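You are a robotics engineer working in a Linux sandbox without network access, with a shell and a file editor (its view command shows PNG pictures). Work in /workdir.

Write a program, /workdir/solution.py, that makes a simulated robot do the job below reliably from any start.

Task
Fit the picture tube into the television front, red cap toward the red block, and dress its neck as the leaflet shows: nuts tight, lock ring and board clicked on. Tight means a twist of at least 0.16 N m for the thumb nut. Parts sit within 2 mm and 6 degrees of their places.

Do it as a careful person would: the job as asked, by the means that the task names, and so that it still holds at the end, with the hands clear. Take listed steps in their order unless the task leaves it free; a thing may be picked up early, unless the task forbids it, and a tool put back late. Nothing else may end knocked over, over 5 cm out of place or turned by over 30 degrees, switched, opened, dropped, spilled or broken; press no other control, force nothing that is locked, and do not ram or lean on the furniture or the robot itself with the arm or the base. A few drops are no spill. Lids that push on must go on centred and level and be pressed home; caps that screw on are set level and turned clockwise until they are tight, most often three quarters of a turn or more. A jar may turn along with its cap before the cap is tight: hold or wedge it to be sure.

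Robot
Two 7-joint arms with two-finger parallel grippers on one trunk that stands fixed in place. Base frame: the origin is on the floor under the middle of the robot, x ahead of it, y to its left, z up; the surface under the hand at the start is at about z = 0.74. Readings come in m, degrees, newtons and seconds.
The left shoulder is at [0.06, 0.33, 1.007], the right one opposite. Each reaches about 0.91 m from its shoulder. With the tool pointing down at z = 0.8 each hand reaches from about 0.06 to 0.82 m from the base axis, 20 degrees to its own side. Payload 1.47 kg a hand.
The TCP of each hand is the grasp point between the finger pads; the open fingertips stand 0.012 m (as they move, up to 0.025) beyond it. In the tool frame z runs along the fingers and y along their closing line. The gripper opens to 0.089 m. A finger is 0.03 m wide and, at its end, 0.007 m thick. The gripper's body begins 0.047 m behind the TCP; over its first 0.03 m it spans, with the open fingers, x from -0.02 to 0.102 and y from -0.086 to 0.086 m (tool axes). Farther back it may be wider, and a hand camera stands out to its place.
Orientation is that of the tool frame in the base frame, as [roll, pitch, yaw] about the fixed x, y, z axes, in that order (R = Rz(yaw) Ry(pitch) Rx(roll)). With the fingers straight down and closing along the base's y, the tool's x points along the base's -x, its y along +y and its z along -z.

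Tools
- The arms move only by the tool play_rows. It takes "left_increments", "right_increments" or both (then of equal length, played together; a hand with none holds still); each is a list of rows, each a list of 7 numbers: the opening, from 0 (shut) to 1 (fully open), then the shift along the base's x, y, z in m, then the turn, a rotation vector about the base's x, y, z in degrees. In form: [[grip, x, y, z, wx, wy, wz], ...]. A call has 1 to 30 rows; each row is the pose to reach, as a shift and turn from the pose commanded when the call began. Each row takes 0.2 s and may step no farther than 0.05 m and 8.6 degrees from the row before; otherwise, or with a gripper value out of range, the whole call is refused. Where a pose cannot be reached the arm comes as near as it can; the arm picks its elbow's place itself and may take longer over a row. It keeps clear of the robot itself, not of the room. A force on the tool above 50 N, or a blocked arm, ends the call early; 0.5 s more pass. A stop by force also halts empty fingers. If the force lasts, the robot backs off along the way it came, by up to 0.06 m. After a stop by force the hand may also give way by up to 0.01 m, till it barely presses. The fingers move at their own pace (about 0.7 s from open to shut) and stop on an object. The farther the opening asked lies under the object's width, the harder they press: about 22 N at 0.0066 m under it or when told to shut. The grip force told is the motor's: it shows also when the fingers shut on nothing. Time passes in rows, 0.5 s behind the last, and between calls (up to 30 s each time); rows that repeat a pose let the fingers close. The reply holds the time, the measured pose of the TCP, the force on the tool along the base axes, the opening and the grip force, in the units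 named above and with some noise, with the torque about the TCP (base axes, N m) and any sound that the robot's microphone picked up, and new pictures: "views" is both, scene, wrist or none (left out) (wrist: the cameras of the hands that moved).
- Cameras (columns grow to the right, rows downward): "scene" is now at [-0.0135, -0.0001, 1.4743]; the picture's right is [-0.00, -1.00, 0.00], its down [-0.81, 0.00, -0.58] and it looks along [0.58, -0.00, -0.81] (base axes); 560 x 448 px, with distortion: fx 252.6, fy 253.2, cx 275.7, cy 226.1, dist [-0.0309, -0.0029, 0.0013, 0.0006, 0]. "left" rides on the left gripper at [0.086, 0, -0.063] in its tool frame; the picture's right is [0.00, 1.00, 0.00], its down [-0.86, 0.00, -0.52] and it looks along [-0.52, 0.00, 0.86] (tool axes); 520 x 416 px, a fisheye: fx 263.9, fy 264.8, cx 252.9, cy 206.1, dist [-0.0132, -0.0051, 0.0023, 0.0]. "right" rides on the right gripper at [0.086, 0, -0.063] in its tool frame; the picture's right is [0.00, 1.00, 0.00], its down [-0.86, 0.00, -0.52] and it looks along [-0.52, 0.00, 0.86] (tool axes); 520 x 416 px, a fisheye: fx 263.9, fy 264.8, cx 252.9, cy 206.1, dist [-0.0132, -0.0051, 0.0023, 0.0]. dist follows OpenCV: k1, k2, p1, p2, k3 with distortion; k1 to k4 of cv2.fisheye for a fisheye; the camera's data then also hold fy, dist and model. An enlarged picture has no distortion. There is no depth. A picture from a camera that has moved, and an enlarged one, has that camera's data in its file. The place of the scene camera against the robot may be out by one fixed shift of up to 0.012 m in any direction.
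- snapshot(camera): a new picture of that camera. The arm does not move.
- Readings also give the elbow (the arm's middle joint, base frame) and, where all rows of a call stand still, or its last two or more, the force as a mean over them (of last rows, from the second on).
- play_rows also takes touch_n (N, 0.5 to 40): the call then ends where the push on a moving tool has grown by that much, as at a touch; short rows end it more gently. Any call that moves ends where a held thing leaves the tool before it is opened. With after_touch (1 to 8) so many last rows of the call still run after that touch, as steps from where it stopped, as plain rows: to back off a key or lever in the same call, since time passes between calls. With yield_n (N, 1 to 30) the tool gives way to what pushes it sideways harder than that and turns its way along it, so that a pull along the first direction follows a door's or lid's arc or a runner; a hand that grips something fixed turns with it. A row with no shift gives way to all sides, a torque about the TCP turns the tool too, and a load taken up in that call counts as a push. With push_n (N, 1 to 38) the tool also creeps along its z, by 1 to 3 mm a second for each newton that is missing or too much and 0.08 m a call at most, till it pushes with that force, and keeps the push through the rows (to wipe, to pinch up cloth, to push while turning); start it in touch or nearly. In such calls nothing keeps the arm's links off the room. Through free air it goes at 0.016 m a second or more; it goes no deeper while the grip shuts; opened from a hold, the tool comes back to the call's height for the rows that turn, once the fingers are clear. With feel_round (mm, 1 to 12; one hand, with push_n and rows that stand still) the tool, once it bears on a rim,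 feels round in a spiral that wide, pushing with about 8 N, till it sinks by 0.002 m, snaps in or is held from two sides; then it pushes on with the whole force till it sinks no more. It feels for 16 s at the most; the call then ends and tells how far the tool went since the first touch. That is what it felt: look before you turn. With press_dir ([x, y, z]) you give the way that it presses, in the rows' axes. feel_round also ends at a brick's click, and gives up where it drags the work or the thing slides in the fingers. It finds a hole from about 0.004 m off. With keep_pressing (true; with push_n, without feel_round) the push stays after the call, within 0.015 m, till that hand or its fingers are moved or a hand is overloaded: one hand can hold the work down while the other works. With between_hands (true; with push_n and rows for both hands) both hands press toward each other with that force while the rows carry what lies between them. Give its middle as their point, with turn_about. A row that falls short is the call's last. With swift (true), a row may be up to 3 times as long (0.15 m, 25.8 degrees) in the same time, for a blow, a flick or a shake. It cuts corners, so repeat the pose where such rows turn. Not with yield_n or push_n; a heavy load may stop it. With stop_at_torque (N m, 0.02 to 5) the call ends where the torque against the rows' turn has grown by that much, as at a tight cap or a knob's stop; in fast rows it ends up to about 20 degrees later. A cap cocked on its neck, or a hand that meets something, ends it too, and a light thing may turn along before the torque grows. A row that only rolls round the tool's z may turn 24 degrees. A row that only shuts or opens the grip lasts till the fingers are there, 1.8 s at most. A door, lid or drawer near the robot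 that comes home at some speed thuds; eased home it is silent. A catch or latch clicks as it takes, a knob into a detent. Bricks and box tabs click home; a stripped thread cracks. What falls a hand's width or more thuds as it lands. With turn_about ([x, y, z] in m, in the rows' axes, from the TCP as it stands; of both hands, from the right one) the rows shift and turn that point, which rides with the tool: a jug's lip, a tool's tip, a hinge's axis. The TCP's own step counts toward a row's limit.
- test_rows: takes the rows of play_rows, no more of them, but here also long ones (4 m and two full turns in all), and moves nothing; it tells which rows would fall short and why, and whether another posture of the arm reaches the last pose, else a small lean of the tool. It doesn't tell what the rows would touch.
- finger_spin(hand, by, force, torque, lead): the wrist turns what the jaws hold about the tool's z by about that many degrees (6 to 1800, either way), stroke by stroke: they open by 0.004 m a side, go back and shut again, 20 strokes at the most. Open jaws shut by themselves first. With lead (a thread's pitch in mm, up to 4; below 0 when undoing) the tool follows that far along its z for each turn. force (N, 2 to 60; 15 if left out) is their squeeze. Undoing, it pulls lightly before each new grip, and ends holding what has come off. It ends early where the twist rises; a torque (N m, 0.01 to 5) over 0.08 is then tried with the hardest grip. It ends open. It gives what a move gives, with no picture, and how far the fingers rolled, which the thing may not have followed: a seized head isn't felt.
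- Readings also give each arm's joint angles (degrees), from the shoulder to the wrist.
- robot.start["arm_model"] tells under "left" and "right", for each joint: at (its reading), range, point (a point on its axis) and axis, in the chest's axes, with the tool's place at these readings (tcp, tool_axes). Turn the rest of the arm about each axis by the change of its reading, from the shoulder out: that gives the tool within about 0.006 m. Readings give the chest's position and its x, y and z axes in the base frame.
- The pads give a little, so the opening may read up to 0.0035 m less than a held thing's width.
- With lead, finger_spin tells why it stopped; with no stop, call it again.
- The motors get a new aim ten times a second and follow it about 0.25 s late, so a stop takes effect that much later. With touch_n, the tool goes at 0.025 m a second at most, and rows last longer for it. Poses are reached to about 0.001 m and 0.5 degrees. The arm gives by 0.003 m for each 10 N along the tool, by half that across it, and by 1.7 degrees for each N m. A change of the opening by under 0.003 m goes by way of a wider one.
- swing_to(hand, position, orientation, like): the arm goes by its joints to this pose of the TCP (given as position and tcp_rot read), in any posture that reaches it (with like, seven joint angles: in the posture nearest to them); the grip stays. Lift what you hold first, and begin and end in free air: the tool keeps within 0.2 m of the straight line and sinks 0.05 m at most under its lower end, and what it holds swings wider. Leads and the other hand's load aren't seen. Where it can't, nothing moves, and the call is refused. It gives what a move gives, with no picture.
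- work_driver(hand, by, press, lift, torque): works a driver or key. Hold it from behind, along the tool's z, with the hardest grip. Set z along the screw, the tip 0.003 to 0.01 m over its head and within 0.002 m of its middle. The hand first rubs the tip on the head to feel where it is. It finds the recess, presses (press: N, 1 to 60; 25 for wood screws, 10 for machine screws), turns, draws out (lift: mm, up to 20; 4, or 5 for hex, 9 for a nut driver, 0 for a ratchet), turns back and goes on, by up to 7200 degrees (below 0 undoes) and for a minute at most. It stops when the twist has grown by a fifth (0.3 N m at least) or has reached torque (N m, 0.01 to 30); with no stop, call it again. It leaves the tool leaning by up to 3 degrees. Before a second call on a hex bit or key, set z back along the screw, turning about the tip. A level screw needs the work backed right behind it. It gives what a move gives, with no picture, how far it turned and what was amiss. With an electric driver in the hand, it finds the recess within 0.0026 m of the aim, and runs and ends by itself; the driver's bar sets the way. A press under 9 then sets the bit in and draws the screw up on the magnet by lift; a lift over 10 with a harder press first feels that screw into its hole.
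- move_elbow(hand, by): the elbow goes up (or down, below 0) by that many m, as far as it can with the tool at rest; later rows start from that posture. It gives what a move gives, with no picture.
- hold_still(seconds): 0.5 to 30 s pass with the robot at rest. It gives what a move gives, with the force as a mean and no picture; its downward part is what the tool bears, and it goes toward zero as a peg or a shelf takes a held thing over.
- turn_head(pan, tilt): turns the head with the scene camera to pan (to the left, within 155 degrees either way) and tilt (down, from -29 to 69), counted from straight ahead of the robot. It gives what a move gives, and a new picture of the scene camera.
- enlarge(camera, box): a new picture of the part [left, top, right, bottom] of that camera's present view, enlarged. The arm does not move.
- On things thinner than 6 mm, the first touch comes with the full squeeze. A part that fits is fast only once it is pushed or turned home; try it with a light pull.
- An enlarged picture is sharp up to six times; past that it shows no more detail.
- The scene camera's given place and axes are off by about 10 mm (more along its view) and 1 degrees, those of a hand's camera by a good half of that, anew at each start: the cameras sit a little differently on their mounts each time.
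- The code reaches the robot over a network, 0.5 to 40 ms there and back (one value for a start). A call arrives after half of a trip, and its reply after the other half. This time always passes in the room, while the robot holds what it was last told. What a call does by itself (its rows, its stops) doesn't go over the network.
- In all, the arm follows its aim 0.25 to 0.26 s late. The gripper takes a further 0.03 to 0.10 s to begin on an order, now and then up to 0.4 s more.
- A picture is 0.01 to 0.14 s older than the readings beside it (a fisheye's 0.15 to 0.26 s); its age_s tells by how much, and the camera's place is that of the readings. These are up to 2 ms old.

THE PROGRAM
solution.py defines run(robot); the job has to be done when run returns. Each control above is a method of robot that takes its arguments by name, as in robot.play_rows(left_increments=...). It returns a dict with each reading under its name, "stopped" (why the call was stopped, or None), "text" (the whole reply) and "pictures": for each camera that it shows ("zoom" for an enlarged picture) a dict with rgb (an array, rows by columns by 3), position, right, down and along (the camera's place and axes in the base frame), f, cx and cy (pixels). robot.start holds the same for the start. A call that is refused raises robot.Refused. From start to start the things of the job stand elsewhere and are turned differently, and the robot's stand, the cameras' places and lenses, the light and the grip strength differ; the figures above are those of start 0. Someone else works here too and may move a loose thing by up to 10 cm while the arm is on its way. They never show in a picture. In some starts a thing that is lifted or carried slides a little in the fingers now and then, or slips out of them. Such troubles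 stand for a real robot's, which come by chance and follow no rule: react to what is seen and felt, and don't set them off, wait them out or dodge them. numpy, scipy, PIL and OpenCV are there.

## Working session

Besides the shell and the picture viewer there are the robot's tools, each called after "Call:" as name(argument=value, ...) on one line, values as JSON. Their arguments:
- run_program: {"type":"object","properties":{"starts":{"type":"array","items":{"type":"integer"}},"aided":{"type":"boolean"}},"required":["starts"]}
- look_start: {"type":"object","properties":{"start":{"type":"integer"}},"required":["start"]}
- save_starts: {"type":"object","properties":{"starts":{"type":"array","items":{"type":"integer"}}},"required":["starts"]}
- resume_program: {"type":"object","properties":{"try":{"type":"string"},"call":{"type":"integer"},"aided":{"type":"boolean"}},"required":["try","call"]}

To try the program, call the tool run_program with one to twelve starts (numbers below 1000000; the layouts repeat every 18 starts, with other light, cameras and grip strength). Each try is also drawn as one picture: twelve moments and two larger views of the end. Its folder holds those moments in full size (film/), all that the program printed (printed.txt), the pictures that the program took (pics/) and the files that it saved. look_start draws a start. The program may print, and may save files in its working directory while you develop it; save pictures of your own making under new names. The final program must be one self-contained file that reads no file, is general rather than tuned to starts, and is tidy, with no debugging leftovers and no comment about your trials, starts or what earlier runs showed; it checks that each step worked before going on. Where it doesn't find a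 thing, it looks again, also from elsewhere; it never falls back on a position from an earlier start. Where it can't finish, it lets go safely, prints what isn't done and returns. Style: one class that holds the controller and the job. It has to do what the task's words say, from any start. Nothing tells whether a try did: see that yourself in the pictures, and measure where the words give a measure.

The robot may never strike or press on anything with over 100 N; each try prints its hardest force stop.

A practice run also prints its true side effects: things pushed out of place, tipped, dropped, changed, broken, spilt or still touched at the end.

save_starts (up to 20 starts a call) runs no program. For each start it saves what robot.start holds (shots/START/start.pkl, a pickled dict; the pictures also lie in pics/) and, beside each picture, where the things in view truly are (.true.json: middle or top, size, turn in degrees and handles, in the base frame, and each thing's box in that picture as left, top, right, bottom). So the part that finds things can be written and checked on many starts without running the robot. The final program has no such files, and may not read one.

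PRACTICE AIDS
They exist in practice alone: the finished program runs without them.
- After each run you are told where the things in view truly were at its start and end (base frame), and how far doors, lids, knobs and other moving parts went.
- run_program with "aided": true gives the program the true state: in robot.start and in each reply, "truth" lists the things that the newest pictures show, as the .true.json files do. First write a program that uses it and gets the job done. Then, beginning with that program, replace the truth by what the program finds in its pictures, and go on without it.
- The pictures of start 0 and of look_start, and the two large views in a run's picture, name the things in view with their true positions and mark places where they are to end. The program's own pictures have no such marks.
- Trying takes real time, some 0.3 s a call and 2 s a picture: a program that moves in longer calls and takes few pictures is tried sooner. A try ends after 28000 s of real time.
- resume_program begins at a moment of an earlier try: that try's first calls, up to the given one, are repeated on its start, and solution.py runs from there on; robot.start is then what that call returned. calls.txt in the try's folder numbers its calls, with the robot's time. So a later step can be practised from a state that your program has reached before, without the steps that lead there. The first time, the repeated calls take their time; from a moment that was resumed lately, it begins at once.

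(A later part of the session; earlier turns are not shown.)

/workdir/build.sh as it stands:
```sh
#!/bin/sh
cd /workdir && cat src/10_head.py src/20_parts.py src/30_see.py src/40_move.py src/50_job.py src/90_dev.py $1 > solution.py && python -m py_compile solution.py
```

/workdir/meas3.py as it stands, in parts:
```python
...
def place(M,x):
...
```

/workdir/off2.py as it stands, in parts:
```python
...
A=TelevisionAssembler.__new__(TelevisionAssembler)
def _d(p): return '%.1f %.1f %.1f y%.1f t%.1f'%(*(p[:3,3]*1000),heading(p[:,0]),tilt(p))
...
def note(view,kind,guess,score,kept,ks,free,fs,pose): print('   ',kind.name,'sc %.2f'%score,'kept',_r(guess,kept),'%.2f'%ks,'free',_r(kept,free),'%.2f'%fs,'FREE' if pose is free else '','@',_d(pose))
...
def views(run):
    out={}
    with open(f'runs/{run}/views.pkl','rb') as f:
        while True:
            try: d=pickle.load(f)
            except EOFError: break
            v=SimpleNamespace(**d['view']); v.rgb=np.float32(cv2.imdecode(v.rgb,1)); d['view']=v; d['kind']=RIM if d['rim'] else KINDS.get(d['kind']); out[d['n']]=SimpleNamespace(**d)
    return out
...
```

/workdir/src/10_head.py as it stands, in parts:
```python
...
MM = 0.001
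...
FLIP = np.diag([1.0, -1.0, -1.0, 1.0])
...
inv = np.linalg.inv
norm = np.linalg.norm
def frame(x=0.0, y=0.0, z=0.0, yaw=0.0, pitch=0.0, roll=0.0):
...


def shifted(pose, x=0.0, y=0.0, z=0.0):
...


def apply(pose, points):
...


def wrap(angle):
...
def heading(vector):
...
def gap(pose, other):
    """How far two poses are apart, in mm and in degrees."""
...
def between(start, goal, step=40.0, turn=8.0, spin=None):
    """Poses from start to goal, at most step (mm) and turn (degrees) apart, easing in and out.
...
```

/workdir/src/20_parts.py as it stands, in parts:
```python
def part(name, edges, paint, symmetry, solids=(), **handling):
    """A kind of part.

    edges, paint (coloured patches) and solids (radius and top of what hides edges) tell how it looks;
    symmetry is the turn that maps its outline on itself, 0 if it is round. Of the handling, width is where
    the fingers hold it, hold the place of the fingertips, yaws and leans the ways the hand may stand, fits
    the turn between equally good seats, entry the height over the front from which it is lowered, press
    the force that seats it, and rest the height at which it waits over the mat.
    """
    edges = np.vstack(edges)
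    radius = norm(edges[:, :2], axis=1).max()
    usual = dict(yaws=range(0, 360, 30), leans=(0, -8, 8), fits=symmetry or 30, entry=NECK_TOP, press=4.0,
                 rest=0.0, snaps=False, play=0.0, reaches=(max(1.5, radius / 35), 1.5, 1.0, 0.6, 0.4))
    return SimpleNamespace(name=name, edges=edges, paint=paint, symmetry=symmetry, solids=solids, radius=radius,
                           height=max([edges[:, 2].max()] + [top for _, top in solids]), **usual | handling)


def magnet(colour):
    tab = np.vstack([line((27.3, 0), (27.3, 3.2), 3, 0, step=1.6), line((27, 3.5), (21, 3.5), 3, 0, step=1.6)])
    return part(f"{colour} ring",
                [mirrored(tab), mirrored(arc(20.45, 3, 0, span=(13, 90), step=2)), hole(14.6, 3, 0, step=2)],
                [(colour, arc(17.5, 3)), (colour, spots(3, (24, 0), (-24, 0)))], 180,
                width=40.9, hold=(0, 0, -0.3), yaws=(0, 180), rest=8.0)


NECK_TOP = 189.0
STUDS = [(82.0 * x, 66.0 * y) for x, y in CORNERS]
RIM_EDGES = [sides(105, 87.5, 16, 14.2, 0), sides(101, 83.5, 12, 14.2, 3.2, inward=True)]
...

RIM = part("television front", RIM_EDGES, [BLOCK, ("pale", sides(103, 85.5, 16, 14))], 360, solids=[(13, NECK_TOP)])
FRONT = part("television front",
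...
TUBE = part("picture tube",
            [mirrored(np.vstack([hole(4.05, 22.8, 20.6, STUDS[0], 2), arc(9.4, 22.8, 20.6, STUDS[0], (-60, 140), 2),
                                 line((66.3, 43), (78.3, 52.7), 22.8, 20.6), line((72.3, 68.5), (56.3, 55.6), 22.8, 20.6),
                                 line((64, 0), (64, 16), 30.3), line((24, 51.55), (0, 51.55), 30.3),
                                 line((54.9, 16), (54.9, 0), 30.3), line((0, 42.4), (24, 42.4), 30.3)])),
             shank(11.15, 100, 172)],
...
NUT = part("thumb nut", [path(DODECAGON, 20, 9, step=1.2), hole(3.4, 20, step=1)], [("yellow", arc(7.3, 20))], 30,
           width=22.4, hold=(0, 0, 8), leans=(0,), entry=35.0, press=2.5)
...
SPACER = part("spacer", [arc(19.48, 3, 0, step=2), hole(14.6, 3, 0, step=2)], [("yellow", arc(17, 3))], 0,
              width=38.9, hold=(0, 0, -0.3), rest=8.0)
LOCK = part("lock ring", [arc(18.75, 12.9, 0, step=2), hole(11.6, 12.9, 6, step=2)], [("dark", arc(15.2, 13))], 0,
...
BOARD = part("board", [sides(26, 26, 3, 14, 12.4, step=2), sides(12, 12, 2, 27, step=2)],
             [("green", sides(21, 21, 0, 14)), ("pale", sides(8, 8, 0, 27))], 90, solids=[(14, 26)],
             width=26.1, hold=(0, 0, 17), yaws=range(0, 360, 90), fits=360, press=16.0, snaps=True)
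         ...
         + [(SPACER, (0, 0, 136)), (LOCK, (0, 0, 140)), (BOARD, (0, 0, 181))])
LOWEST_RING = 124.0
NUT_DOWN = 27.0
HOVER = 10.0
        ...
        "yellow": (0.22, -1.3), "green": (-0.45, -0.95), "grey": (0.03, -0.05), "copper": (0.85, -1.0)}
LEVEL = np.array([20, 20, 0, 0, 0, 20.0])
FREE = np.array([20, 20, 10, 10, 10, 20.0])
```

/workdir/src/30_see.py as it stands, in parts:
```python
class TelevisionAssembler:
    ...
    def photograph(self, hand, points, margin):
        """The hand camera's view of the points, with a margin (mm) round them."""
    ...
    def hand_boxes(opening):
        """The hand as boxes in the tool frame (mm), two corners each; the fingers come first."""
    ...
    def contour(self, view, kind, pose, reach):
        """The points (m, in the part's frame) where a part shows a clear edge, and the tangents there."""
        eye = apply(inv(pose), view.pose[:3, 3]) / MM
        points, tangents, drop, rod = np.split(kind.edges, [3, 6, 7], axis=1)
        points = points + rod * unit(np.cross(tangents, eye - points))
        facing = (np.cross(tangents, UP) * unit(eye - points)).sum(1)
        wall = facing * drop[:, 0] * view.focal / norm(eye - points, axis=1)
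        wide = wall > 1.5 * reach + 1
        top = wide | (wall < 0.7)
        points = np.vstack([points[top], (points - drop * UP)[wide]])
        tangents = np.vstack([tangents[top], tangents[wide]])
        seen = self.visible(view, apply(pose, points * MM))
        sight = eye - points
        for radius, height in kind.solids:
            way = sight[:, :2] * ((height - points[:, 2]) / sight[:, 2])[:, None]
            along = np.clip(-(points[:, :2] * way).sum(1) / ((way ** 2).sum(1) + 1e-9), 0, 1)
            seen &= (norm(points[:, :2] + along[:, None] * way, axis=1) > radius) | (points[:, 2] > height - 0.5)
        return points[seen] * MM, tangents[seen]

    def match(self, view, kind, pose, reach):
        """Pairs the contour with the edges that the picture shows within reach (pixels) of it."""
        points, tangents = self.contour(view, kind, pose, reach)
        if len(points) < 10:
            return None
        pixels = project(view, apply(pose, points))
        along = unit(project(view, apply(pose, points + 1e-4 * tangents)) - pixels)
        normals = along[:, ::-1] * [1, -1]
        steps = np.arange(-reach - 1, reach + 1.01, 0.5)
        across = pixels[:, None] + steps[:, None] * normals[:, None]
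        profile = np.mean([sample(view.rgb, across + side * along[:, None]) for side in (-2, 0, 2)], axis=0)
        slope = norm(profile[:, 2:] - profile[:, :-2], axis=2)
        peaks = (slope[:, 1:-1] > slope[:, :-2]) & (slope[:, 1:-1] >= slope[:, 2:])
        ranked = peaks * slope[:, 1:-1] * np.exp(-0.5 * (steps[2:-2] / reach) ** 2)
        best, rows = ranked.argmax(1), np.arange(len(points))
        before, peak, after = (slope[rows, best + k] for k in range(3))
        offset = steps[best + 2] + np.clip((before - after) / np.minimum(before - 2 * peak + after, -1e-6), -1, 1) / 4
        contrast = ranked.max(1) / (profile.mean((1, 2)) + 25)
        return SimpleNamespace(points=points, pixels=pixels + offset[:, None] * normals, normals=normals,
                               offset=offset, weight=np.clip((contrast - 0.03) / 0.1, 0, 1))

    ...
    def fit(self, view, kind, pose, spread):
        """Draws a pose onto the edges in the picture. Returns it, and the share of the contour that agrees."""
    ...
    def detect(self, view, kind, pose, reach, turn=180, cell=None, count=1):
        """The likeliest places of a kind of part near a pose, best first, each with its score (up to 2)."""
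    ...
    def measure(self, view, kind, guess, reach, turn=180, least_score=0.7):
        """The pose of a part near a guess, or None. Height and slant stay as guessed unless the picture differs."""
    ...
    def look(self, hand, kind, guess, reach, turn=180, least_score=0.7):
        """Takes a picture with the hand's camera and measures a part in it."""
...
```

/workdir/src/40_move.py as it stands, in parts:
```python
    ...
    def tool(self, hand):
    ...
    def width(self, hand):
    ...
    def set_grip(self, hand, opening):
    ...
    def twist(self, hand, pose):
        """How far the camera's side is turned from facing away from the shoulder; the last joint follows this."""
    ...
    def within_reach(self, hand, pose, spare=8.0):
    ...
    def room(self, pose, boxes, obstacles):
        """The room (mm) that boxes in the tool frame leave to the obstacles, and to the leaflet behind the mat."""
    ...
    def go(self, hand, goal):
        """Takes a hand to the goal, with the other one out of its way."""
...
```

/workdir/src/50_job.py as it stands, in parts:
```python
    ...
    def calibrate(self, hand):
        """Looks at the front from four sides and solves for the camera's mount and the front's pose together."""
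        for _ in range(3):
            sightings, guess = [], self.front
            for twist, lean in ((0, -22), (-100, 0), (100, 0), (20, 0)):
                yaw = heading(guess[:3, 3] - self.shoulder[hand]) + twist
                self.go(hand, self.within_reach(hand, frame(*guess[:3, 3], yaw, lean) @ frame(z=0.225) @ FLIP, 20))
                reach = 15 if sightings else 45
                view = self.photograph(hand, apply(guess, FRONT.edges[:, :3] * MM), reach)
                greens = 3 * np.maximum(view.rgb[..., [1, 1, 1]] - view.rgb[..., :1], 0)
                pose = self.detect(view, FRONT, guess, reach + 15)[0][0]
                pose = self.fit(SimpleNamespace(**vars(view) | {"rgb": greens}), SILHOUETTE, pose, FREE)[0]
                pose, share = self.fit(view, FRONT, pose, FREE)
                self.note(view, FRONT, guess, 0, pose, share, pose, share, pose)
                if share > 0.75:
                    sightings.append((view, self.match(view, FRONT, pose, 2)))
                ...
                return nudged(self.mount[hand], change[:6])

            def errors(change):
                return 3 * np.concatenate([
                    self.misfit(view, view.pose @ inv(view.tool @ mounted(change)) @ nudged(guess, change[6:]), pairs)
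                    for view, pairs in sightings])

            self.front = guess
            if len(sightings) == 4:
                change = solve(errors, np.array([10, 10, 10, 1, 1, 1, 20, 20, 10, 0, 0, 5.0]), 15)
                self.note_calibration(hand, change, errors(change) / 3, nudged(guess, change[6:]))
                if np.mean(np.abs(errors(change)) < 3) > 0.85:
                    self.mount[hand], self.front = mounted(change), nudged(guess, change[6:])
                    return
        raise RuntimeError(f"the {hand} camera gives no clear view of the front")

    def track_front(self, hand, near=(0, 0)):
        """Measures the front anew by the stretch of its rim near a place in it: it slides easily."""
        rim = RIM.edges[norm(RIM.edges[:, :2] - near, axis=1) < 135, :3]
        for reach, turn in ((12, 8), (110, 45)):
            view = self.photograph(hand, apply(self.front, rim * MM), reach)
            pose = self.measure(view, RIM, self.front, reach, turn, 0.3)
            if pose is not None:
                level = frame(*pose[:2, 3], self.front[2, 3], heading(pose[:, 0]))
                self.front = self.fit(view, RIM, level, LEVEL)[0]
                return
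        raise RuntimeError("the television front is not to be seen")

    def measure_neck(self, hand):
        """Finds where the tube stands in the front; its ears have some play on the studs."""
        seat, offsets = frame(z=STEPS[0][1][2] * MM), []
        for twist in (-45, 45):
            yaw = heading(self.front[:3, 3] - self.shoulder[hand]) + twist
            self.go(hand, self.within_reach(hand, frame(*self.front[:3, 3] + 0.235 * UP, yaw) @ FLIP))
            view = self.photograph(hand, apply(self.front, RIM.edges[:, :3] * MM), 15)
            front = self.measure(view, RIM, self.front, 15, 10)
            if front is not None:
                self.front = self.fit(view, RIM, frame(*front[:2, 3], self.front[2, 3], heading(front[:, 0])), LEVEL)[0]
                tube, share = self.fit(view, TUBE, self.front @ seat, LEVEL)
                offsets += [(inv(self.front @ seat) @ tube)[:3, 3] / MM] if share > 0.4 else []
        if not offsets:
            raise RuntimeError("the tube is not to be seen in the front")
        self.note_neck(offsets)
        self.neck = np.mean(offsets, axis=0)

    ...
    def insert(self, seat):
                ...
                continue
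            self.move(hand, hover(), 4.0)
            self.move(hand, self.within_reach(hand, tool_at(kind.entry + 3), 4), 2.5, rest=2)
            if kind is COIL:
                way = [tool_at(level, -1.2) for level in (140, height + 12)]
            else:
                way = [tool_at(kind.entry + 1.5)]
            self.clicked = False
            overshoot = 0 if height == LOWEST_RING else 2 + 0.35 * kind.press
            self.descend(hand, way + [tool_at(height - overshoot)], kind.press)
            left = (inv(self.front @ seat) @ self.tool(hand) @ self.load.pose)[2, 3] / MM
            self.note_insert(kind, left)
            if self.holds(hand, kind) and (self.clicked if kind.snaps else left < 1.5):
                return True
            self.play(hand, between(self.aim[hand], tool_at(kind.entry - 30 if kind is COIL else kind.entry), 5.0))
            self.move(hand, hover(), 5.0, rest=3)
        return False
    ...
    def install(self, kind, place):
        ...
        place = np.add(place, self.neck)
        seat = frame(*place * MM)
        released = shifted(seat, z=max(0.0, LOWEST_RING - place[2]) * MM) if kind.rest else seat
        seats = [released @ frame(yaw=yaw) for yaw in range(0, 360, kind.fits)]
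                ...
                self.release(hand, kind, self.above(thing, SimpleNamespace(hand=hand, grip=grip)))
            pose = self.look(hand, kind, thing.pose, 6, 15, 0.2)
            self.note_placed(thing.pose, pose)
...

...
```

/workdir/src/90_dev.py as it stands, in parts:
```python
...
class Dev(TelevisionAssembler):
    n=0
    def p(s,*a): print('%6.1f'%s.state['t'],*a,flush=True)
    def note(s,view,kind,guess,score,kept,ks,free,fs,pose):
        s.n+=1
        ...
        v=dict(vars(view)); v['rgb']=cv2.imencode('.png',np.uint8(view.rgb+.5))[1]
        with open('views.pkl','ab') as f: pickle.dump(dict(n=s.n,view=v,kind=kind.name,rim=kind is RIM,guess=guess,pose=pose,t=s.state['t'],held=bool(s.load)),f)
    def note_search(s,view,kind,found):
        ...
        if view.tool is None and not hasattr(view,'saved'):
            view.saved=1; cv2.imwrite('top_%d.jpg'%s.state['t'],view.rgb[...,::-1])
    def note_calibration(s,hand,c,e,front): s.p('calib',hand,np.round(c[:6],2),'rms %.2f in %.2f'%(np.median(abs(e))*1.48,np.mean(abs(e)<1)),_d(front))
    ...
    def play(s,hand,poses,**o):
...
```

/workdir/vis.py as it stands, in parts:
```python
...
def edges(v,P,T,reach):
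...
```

View /workdir/pics/m.png

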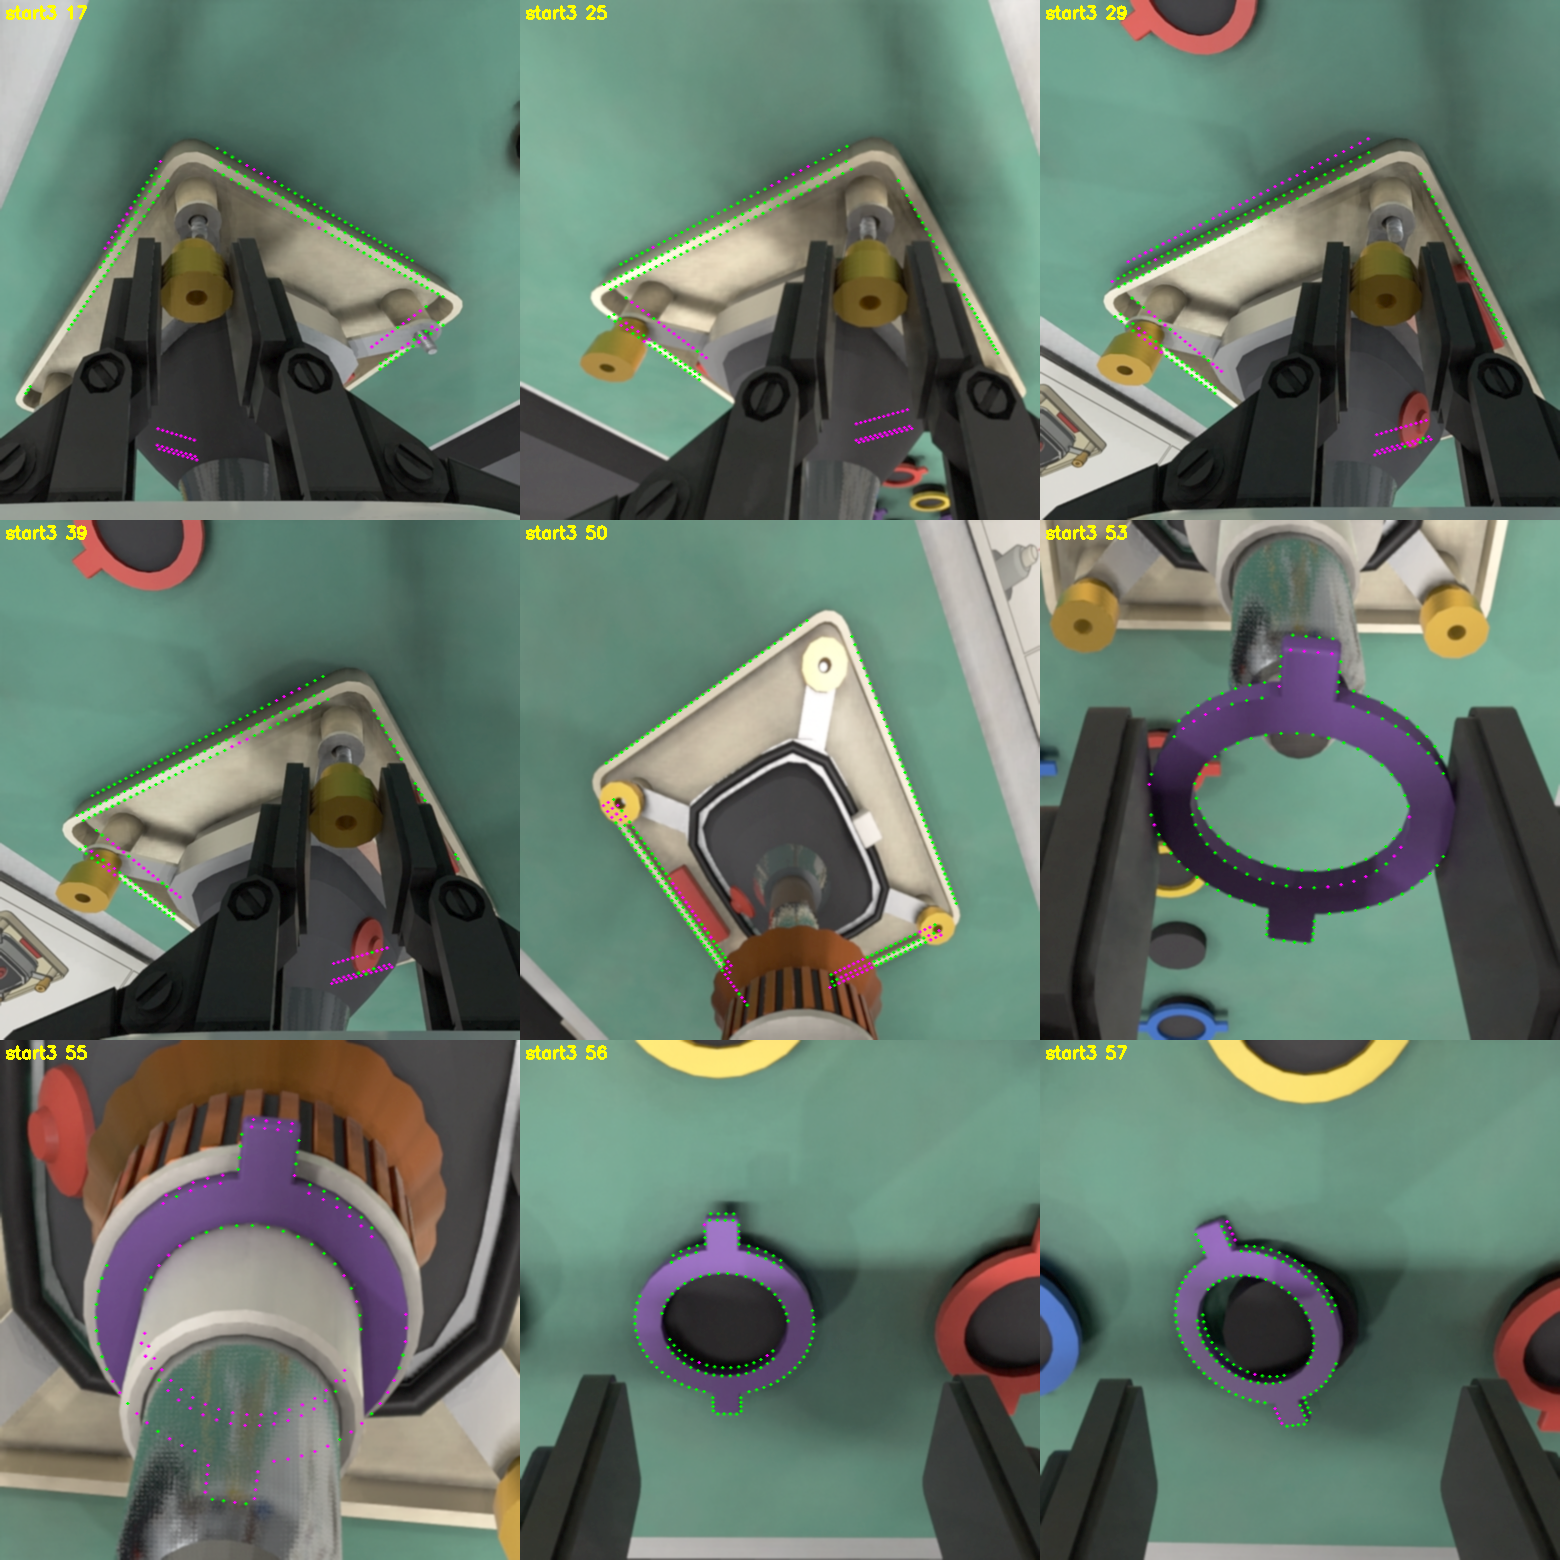

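```bash
cd /workdir && python - <<'EOF'
import json,glob
f=glob.glob('shots/3/pics/*scene*.true.json')[0]
t=json.load(open(f))
for x in (t if isinstance(t,list) else t.get('things',t))[:8]: print(x)
EOF
awk '($1>1127 && $1<1142) || ($1>280 && $1<305)' runs/017_start3/moves.txt | cut -c1-250; grep -n "stop_at_torque" runs/017_start3/calls.txt | sed -n 11,13p | cut -c1-600
```

```text
{'name': 'television front', 'centre': [0.465, 0.015, 0.764], 'size': [0.21, 0.175, 0.035], 'yaw': -90.0, 'tilt': 0, 'foot_top_z': [0.747, 0.782], 'box': [232, 211, 304, 262]}
{'name': 'picture tube', 'centre': [0.485, 0.275, 0.839], 'size': [0.183, 0.151, 0.185], 'yaw': -90.0, 'tilt': 0, 'foot_top_z': [0.747, 0.932], 'box': [150, 188, 218, 247]}
{'name': 'degaussing coil', 'centre': [0.567, -0.4, 0.755], 'size': [0.13, 0.109, 0.019], 'yaw': 65.0, 'tilt': 0, 'foot_top_z': [0.745, 0.765], 'box': [373, 198, 413, 227]}
{'name': 'deflection yoke', 'centre': [0.535, -0.2, 0.781], 'size': [0.057, 0.057, 0.068], 'yaw': -90.0, 'tilt': 0, 'foot_top_z': [0.747, 0.815], 'box': [326, 203, 345, 227]}
{'name': 'purple magnet ring', 'centre': [0.34, -0.24, 0.756], 'size': [0.055, 0.041, 0.003], 'yaw': 0.0, 'tilt': 0, 'foot_top_z': [0.755, 0.758], 'box': [350, 264, 365, 282]}
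{'name': 'purple magnet ring', 'centre': [0.415, -0.31, 0.756], 'size': [0.055, 0.041, 0.003], 'yaw': 0.0, 'tilt': 0, 'foot_top_z': [0.755, 0.758], 'box': [370, 242, 384, 258]}
{'name': 'red magnet ring', 'centre': [0.415, -0.17, 0.756], 'size': [0.055, 0.041, 0.003], 'yaw': 0.0, 'tilt': 0, 'foot_top_z': [0.755, 0.758], 'box': [324, 241, 337, 258]}
{'name': 'red magnet ring', 'centre': [0.34, -0.31, 0.756], 'size': [0.055, 0.041, 0.003], 'yaw': 0.0, 'tilt': 0, 'foot_top_z': [0.755, 0.758], 'box': [375, 264, 390, 282]}
 282.0 left n12 {'swift': True} at 531.4 -66.5 805.7 y30.4 t0.1 err [ 0.1  0.1 -0.8] F [0.5, 0.9, 0.5] M [-0.02, 0.02, -0.01] w 32.8 J7 69  
 288.7 left n30 {'stop_at_torque': 0.12} at 531.1 -67.8 806.8 y-179.4 t0.4 err [-0.2 -1.2  0.3] F [-0.1, -2.8, 0.8] M [0.05, -0.03, 0.19] w 22.9 J7 -122  
 291.8 left n12 {'swift': True} at 531.1 -67.1 806.9 y30.8 t0.3 err [-0.2 -0.5  0.4] F [-0.5, 0.5, -0.3] M [-0.03, 0.01, 0.02] w 32.0 J7 69  
 294.2 left n24 {'stop_at_torque': 0.22} at 532.2 -66.5 807.0 y18.4 t0.6 err [0.9 0.1 0.5] F [0.6, -1.9, 0.2] M [0.15, 0.0, 0.01] w 21.7 J7 58  stopped in row 8 (left hand): the torque grew by the amount asked; the commanded pose is now the measured 
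 295.5 left n3 {'swift': True} at 531.9 -66.5 806.6 y30.7 t0.3 err [0.6 0.1 0.1] F [-0.3, 0.1, 0.4] M [-0.01, 0.0, 0.01] w 32.6 J7 69  
 303.5 left n24 {'stop_at_torque': 0.22} at 529.8 -67.9 805.9 y-27.6 t0.1 err [-1.5 -1.3 -0.6] F [0.7, -2.2, -0.9] M [-0.05, 0.11, 0.03] w 21.4 J7 16  stopped in row 24 (left hand): the torque grew by the amount asked; the commanded pose is now the m
 304.6 left n1  at 529.8 -67.8 805.9 y-27.6 t0.1 err [0.  0.1 0. ] F [0.1, -0.2, 0.5] M [-0.02, 0.0, -0.02] w 39.1 J7 16  
1127.7 right n5  at 340.3 -241.2 807.5 y1.7 t0.2 err [-0.2 -0.9  0.6] F [-0.2, 0.3, 0.6] M [-0.01, -0.03, 0.02] w 56.6 J7 -4  
1131.3 right n14  at 342.7 -226.3 804.3 y25.1 t19.9 err [-0.9 -1.3  0.3] F [0.1, -0.3, -0.7] M [-0.02, -0.01, -0.02] w 56.6 J7 7  
1132.5 right n2  at 342.8 -225.2 804.4 y25.1 t19.8 err [-0.9 -0.6  0.4] F [-0.4, 0.1, -0.2] M [0.04, 0.02, -0.03] w 56.6 J7 7  
1134.4 right n7  at 343.5 -224.8 784.2 y25.1 t19.8 err [-0.2 -0.2  1.2] F [0.7, 0.3, -0.6] M [0.0, 0.01, 0.01] w 56.6 J7 18  
1136.6 right n12 {'touch_n': 4.0} at 343.8 -225.2 779.1 y25.2 t19.4 err [ 0.1 -0.6  3.4] F [0.3, 0.0, 0.2] M [0.03, 0.0, 0.02] w 56.6 J7 20  stopped in row 8 (right hand): the force on the tool changed by as much as was asked; the commanded pose now 
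1137.3 right n1  at 343.8 -225.2 779.1 y25.2 t19.4 err [0. 0. 0.] F [-0.2, 0.6, 0.8] M [0.05, 0.0, -0.02] w 56.6 J7 20  
1139.4 right n8  at 343.3 -225.6 803.9 y25.2 t19.4 err [-0.4 -1.  -0.1] F [0.3, 0.1, -0.2] M [-0.04, 0.01, 0.04] w 56.6 J7 6  
1141.7 right n9  at 344.3 -223.9 805.1 y25.2 t19.4 err [0.6 0.7 1.1] F [0.6, -0.4, -0.8] M [-0.03, -0.04, 0.01] w 56.6 J7 6  
```

```bash
cd /workdir && python - <<'EOF'
s=open('src/50_job.py').read()
s=s.replace('''            for twist, lean in ((0, -22), (-100, 0), (100, 0), (20, 0)):
                yaw = heading(guess[:3, 3] - self.shoulder[hand]) + twist
                self.go(hand, self.within_reach(hand, frame(*guess[:3, 3], yaw, lean) @ frame(z=0.225) @ FLIP, 20))
''','''            for twist, lean, roll, aside in CALIBRATION_VIEWS:
                stand = frame(*guess[:3, 3], heading(guess[:3, 3] - self.shoulder[hand]) + twist, lean, roll)
                self.go(hand, self.within_reach(hand, stand @ frame(0, aside * MM, 0.24) @ FLIP, 20))
                self.play(hand, [self.aim[hand]] * 2)
''').replace('if len(sightings) == 4:','if len(sightings) == len(CALIBRATION_VIEWS):').replace('from four sides','from several sides')
old=s[s.index('    def track_front'):s.index('    def measure_neck')]
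s=s.replace(old,'''    def track_front(self, hand, near=(0, 0)):
        """Measures the front anew by the stretch of its rim near a place in it: it slides easily.

        The rim shows several parallel edges, so the fit is begun from places an edge's width apart.
        """
        rim = RIM.edges[norm(RIM.edges[:, :2] - near, axis=1) < 135, :3]
        for reach, turn in ((12, 8), (110, 45)):
            view = self.photograph(hand, apply(self.front, rim * MM), reach)
            starts = [self.front, self.detect(view, RIM, self.front, reach, turn, max(1.6, reach / 40))[0][0]]
            pose, share = max((self.fit(view, RIM, start @ frame(x * MM, y * MM), LEVEL)
                               for start in starts for x, y in product((-2.5, 0, 2.5), repeat=2)), key=lambda fit: fit[1])
            self.note(view, RIM, self.front, 0, pose, share, pose, share, pose)
            if share > 0.6:
                self.front = self.fit(view, RIM, pose, LEVEL)[0]
                return view
        raise RuntimeError("the television front is not to be seen")

''')
s=s.replace('''            view = self.photograph(hand, apply(self.front, RIM.edges[:, :3] * MM), 15)
            front = self.measure(view, RIM, self.front, 15, 10)
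            if front is not None:
                self.front = self.fit(view, RIM, frame(*front[:2, 3], self.front[2, 3], heading(front[:, 0])), LEVEL)[0]
                tube, share = self.fit(view, TUBE, self.front @ seat, LEVEL)
                offsets += [(inv(self.front @ seat) @ tube)[:3, 3] / MM] if share > 0.4 else []
''','''            view = self.track_front(hand)
            tube, share = self.fit(view, TUBE, self.front @ seat, LEVEL)
            offsets += [(inv(self.front @ seat) @ tube)[:3, 3] / MM] if share > 0.4 else []
''')
s=s.replace("overshoot = 0 if height == LOWEST_RING else 2 + 0.35 * kind.press","overshoot = 0 if kind.drop else 2 + 0.35 * kind.press")
s=s.replace("released = shifted(seat, z=max(0.0, LOWEST_RING - place[2]) * MM) if kind.rest else seat","released = shifted(seat, z=kind.drop * MM)")
s=s.replace("pose = self.look(hand, kind, thing.pose, 6, 15, 0.2)","pose = self.look(hand, on_neck(kind, place[2]), thing.pose, 6, 15, 0.2)")
open('src/50_job.py','w').write(s)
s=open('src/20_parts.py').read()
s=s.replace("rest=0.0, snaps=False","rest=0.0, drop=0.0, snaps=False")
s=s.replace("hold=(0, 0, -0.3), yaws=(0, 180), rest=8.0)","hold=(0, 0, -3), yaws=(0, 180), rest=8.0, drop=5.0)").replace("hold=(0, 0, -0.3), rest=8.0)","hold=(0, 0, -3), rest=8.0, drop=5.0)")
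s=s.replace("LOWEST_RING = 124.0\n","")
s=s.replace("solids=[(13, NECK_TOP)])","\n           solids=[(13, NECK_TOP), (30, 70), (52, 36)])").replace("360, \n","360,\n")
s=s.replace('''NECK_TOP = 189.0
''','''def on_neck(kind, height):
    """A kind of part as it looks at that height on the neck, which hides some of it."""
    if kind.entry < NECK_TOP or kind is BOARD:
        return kind
    neck = [(11, NECK_TOP - 10 - height)] + [(14, 145 - height)] * (kind.rest > 0)
    return SimpleNamespace(**vars(kind) | {"solids": [*kind.solids, *neck]})


NECK_TOP = 189.0
''')
s=s.replace('''LEVEL = np''','''# Twist, lean and roll of the hand in degrees, and how far it stands aside in mm.
CALIBRATION_VIEWS = ((0, -22, 0, 0), (-100, 0, 0, 45), (0, 0, 20, 0), (100, 0, 0, -45), (20, 0, -20, 0))
LEVEL = np''')
open('src/20_parts.py','w').write(s)
EOF
cat > x1.py <<'EOF'
def ONLY(d):
    import types
    d.k=0
    def tighten(self, hand, grip_pose):
        self.k+=1
        boxes, obstacles = self.hand_boxes(NUT.width + 10), self.obstacles()
        def turned(angle, down=0.0): return shifted(grip_pose @ frame(yaw=-angle), z=-down * MM)
        def last_free(way):
            angle = 0
            while (abs(self.twist(hand, grip_pose) + angle + way) < 155 and self.room(turned(angle + way, 5), boxes, obstacles)[0] > 5): angle += way
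            return angle
        first, last = last_free(30), last_free(-30)
        first = min(first, last + 240)
        S=SimpleNamespace(angle=0,total=0.0)
        def down(): return min(0.3 + S.total / 360, 5.3)
        def M(): return self.state[f'{hand}_moment'][2]
        def back():
            S.d=down()
            self.opening[hand] = NUT.width + 10
            self.play(hand, [self.aim[hand]] + between(self.aim[hand], turned(first, S.d), 2.0, 22.0, first - S.angle), swift=True)
            self.set_grip(hand,0); S.angle=first
        def turn(span,rate,rest=0,**o):
            a=S.angle
            st=self.play(hand,between(turned(a,S.d),turned(a-span,S.d),turn=rate,spin=-span)+[turned(a-span,S.d)]*rest,**o)
            S.angle=a-span/2+wrap(heading(self.tool(hand)[:,0])-heading(turned(a-span/2)[:,0])) if st else a-span
            S.total+=a-S.angle
            return st
        while S.total<1950:
            back(); st=turn(min(first-last,2000-S.total),16.0 if self.k%2 else 22.0,stop_at_torque=0.15,swift=True)
            if st or abs(M())>0.07: self.p('  fast total %.0f'%S.total,st and st[:20],M())
        if self.k in (1,3):
            out=[]
            back()
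            while S.total<2700:
                if S.angle-10<last: back(); out.append('|')
                turn(10,5.0); out.append('%.0f:%.2f'%(S.total,M()))
                if M()>0.24: break
            self.p('  steps',' '.join(out))
        else:
            for i in range(6):
                back(); st=turn(first-last,8.0 if self.k==2 else 4.0,stop_at_torque=0.2)
                self.p('  slow total %.0f'%S.total,st and st[:20],M())
                if st or M()>0.2: break
        for r in range(2):
            out=[]; back(); out.append('grip %.2f w %.1f'%(M(),self.width(hand)))
            for i in range(12):
                turn(5,5.0); out.append('%.2f'%M())
                if M()>0.26 and i>3: break
            self.p('  verify',' '.join(out),'w %.1f'%self.width(hand))
        return True
    d.tighten=types.MethodType(tighten,d)
EOF
sed -i 's/rim=kind is RIM/rim=kind is RIM,solids=kind.solids/' src/90_dev.py
python - <<'EOF'
s=open('/workdir/off2.py').read()
s=s.replace("out[d['n']]=SimpleNamespace(**d)","d['kind']=SimpleNamespace(**vars(d['kind'])|{'solids':d['solids']}) if 'solids' in d else d['kind']; out[d['n']]=SimpleNamespace(**d)")
open('/workdir/off2.py','w').write(s)
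EOF
cat > t4.py <<'EOF'
from off2 import *
from off2 import _d,_r
V=views('017_start3')
for i in (12,17,21,25,29,31,39,41,46,50,54):
    d=V[i]; view=d.view; t=time.time()
    starts = [d.guess, A.detect(view, RIM, d.guess, 12, 8, 1.6)[0][0]]
    res=sorted((A.fit(view, RIM, start @ frame(x * MM, y * MM), LEVEL) for start in starts for x, y in product((-2.5, 0, 2.5), repeat=2)), key=lambda fit: -fit[1])
    print(i,_d(res[0][0]),' '.join('%.2f/%.1f'%(s,gap(p,res[0][0])[0]) for p,s in res),'%.1f'%(time.time()-t))
EOF
python t4.py; ./build.sh x1.py
```

```text
12 465.0 15.1 747.8 y-89.5 t0.0 0.88/0.0 0.88/0.0 0.69/4.1 0.69/4.1 0.68/4.0 0.68/4.0 0.68/3.8 0.68/3.8 0.66/3.9 0.66/3.9 0.50/5.7 0.50/5.7 0.49/5.5 0.49/5.5 0.46/5.5 0.46/5.5 0.46/5.7 0.46/5.7 0.8
17 464.5 14.9 747.8 y-89.5 t0.0 0.83/0.0 0.83/0.0 0.83/0.0 0.83/0.0 0.83/0.0 0.83/0.0 0.77/4.1 0.76/4.1 0.76/4.1 0.68/4.1 0.67/4.1 0.67/4.1 0.67/4.1 0.60/4.3 0.58/4.3 0.57/5.8 0.57/5.8 0.45/5.9 0.8
21 464.9 11.5 747.8 y-90.2 t0.0 0.85/0.0 0.85/0.0 0.85/0.0 0.84/0.0 0.84/4.1 0.84/4.1 0.84/4.1 0.84/4.1 0.84/4.1 0.84/4.1 0.84/4.1 0.84/4.1 0.59/5.7 0.59/5.7 0.59/5.7 0.59/3.9 0.59/3.9 0.39/5.6 0.9
25 466.4 14.3 747.8 y-89.4 t0.0 0.82/0.0 0.82/0.0 0.82/0.0 0.81/0.0 0.81/0.0 0.81/0.0 0.72/4.3 0.64/4.0 0.56/4.1 0.56/4.1 0.56/4.1 0.56/4.1 0.52/4.1 0.51/4.1 0.51/4.1 0.36/5.7 0.27/4.7 0.25/6.0 0.9
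29 463.5 15.0 747.8 y-90.4 t0.0 0.85/0.0 0.85/0.0 0.85/0.0 0.85/0.0 0.85/0.0 0.85/0.0 0.70/4.0 0.69/4.0 0.68/4.0 0.67/2.0 0.67/2.0 0.67/4.3 0.66/4.0 0.61/1.3 0.61/1.4 0.52/5.7 0.49/4.5 0.47/4.3 0.8
31 463.1 15.2 747.8 y-90.3 t0.0 0.84/0.0 0.84/0.0 0.84/0.0 0.80/4.1 0.70/4.1 0.70/4.1 0.70/4.1 0.70/4.1 0.70/4.1 0.70/4.1 0.69/4.1 0.69/4.1 0.69/4.1 0.69/4.1 0.65/5.8 0.64/5.8 0.43/2.4 0.39/3.2 0.9
39 463.4 15.3 747.8 y-90.4 t0.0 0.83/0.0 0.82/0.0 0.82/0.0 0.79/4.1 0.67/4.1 0.67/4.1 0.67/4.1 0.67/4.1 0.66/4.1 0.66/4.1 0.66/4.1 0.66/4.1 0.63/5.8 0.63/5.8 0.63/5.8 0.45/4.7 0.42/2.4 0.40/2.5 0.9
41 465.1 15.6 747.8 y-90.3 t0.0 0.90/0.0 0.90/0.0 0.90/0.0 0.90/0.0 0.90/0.0 0.90/0.0 0.90/0.0 0.90/0.0 0.90/0.0 0.74/4.0 0.74/4.0 0.70/4.0 0.70/4.0 0.53/5.5 0.42/3.0 0.41/2.5 0.40/2.7 0.39/2.1 1.0
46 465.4 15.2 747.8 y-90.3 t0.0 0.88/0.0 0.88/0.0 0.88/0.0 0.88/0.0 0.88/0.0 0.88/0.0 0.88/0.0 0.88/0.0 0.88/0.0 0.88/0.0 0.88/0.0 0.88/0.0 0.72/4.0 0.72/4.0 0.72/4.0 0.72/4.0 0.72/4.0 0.72/4.0 1.2
50 464.9 15.2 747.8 y-89.7 t0.0 0.72/0.0 0.72/0.0 0.71/0.0 0.71/0.0 0.70/0.0 0.70/0.0 0.70/0.0 0.70/0.0 0.63/4.3 0.63/4.3 0.44/4.1 0.44/4.1 0.32/2.9 0.32/2.9 0.31/2.7 0.31/2.7 0.27/3.1 0.27/3.1 0.8
54 465.3 15.3 747.8 y-89.7 t0.0 0.89/0.0 0.89/0.0 0.89/0.0 0.89/0.0 0.89/0.0 0.89/0.0 0.89/0.0 0.89/0.0 0.83/4.2 0.83/4.2 0.83/4.2 0.83/4.2 0.58/3.8 0.58/3.8 0.53/5.6 0.50/3.8 0.50/3.8 0.44/5.7 0.9
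```

```bash
cd /workdir && python - <<'EOF'
s=open('src/30_see.py').read()
s=s.replace('''"""The points (m, in the part's frame) where a part shows a clear edge, and the tangents there."""''','''"""The points (m, in the part's frame) where a part shows a clear edge, their tangents, and which are on top."""''')
s=s.replace("return points[seen] * MM, tangents[seen]","return points[seen] * MM, tangents[seen], np.arange(len(points))[seen] < top.sum()")
s=s.replace("points, tangents = self.contour(view, kind, pose, reach)","points, tangents, on_top = self.contour(view, kind, pose, reach)")
s=s.replace('''        ranked = peaks * slope''','''        if kind.bright:
            peaks[on_top] &= (profile[on_top, 3:-1] - profile[on_top, 1:-3]).sum(2) > 0
        ranked = peaks * slope''')
open('src/30_see.py','w').write(s)
s=open('src/20_parts.py').read()
s=s.replace("snaps=False, play=0.0,","snaps=False, play=0.0, bright=False,")
s=s.replace("(30, 70), (52, 36)])","(30, 70), (52, 36)], bright=True)")
open('src/20_parts.py','w').write(s)
EOF
python t4.py; ./build.sh x1.py
```

```text
12 465.0 15.1 747.8 y-89.5 t0.0 0.87/0.0 0.87/0.0 0.87/0.0 0.87/0.0 0.87/0.0 0.87/0.0 0.87/0.0 0.87/0.0 0.87/0.0 0.87/0.0 0.87/0.0 0.87/0.0 0.87/0.0 0.87/0.0 0.87/0.0 0.87/0.0 0.87/0.0 0.87/0.0 1.0
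17 464.5 14.9 747.8 y-89.5 t0.0 0.83/0.0 0.83/0.0 0.83/0.0 0.83/0.0 0.82/0.0 0.82/0.0 0.82/0.0 0.82/0.0 0.82/0.0 0.82/0.0 0.82/0.0 0.82/0.0 0.53/4.8 0.52/4.8 0.52/4.8 0.50/3.1 0.50/3.1 0.50/3.1 0.9
21 464.9 15.6 747.8 y-90.2 t0.0 0.81/0.0 0.81/0.0 0.81/0.0 0.81/0.0 0.81/0.0 0.81/0.0 0.81/0.0 0.81/0.0 0.81/0.0 0.81/0.0 0.81/0.0 0.81/0.0 0.77/5.1 0.77/5.1 0.77/5.1 0.77/5.1 0.77/5.1 0.76/5.1 0.7
25 466.4 14.3 747.8 y-89.4 t0.0 0.82/0.0 0.81/0.0 0.81/0.0 0.81/0.0 0.81/0.0 0.81/0.0 0.81/0.0 0.81/0.0 0.81/0.0 0.81/0.0 0.81/0.0 0.81/0.0 0.80/0.0 0.80/0.0 0.54/3.8 0.38/3.7 0.38/3.6 0.17/6.9 0.7
29 463.5 15.0 747.8 y-90.4 t0.0 0.83/0.0 0.83/0.0 0.83/0.0 0.83/0.0 0.83/0.0 0.83/0.0 0.83/0.0 0.83/0.0 0.83/0.0 0.83/0.0 0.60/5.8 0.60/5.8 0.50/4.1 0.50/4.1 0.50/4.1 0.36/2.2 0.31/2.1 0.29/3.2 0.6
31 463.1 15.2 747.8 y-90.3 t0.0 0.83/0.0 0.83/0.0 0.83/0.0 0.83/0.0 0.82/0.0 0.82/0.0 0.82/0.0 0.82/0.0 0.82/0.0 0.49/4.2 0.49/4.2 0.49/4.2 0.49/4.2 0.49/4.2 0.49/4.2 0.49/4.2 0.49/4.2 0.48/4.2 0.7
39 463.4 15.3 747.8 y-90.4 t0.0 0.80/0.0 0.80/0.0 0.79/0.0 0.79/0.0 0.79/0.0 0.79/0.0 0.46/4.2 0.46/4.2 0.46/4.2 0.46/4.2 0.45/4.2 0.45/4.2 0.41/9.6 0.41/9.6 0.34/2.0 0.34/1.9 0.34/2.2 0.28/6.6 0.9
41 465.1 15.6 747.8 y-90.3 t0.0 0.89/0.0 0.89/0.0 0.89/0.0 0.89/0.0 0.89/0.0 0.89/0.0 0.89/0.0 0.89/0.0 0.89/0.0 0.89/0.0 0.89/0.0 0.89/0.0 0.89/0.0 0.89/0.0 0.89/0.0 0.44/6.6 0.44/6.6 0.44/6.6 0.9
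46 465.4 15.2 747.8 y-90.3 t0.0 0.88/0.0 0.88/0.0 0.88/0.0 0.88/0.0 0.88/0.0 0.88/0.0 0.88/0.0 0.88/0.0 0.88/0.0 0.88/0.0 0.88/0.0 0.88/0.0 0.88/0.0 0.88/0.0 0.88/0.0 0.88/0.0 0.88/0.0 0.88/0.0 1.1
50 464.9 15.2 747.8 y-89.7 t0.0 0.70/0.0 0.70/0.0 0.70/0.0 0.70/0.0 0.70/0.0 0.70/0.0 0.70/0.0 0.70/0.0 0.70/0.0 0.70/0.0 0.70/0.0 0.70/0.0 0.70/0.0 0.70/0.0 0.70/0.0 0.70/0.0 0.70/0.0 0.70/0.0 0.9
54 465.3 15.3 747.8 y-89.7 t0.0 0.89/0.0 0.89/0.0 0.89/0.0 0.89/0.0 0.89/0.0 0.89/0.0 0.89/0.0 0.89/0.0 0.89/0.0 0.89/0.0 0.89/0.0 0.89/0.0 0.89/0.0 0.89/0.0 0.89/0.0 0.89/0.0 0.89/0.0 0.89/0.0 0.7
```

```bash
cd /workdir && python - <<'EOF'
s=open('src/50_job.py').read()
s=s.replace('''            pose, share = max((self.fit(view, RIM, start @ frame(x * MM, y * MM), LEVEL)
                               for start in starts for x, y in product((-2.5, 0, 2.5), repeat=2)), key=lambda fit: fit[1])
''','''            fits = [self.fit(view, RIM, start @ frame(x * MM, y * MM), LEVEL)
                    for start in starts for x, y in product((-2.5, 0, 2.5), repeat=2)]
            pose, share = max(fits, key=lambda fit: fit[1] - min(0.1, 0.02 * gap(fit[0], self.front)[0]))
''').replace("if share > 0.6:","if share > 0.55:")
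open('src/50_job.py','w').write(s)
s=open('src/90_dev.py').read()
s=s.replace("    def p(s,*a): print('%6.1f'%s.state['t'],*a,flush=True)","    def p(s,*a):\n        with open('log.txt','a') as f: print('%6.1f'%s.state['t'],*a,file=f)")
s=s.replace("view.rgb[...,::-1])","np.uint8(view.rgb[...,::-1]))")
open('src/90_dev.py','w').write(s)
EOF
./build.sh x1.py
```

```text
(no output)
```

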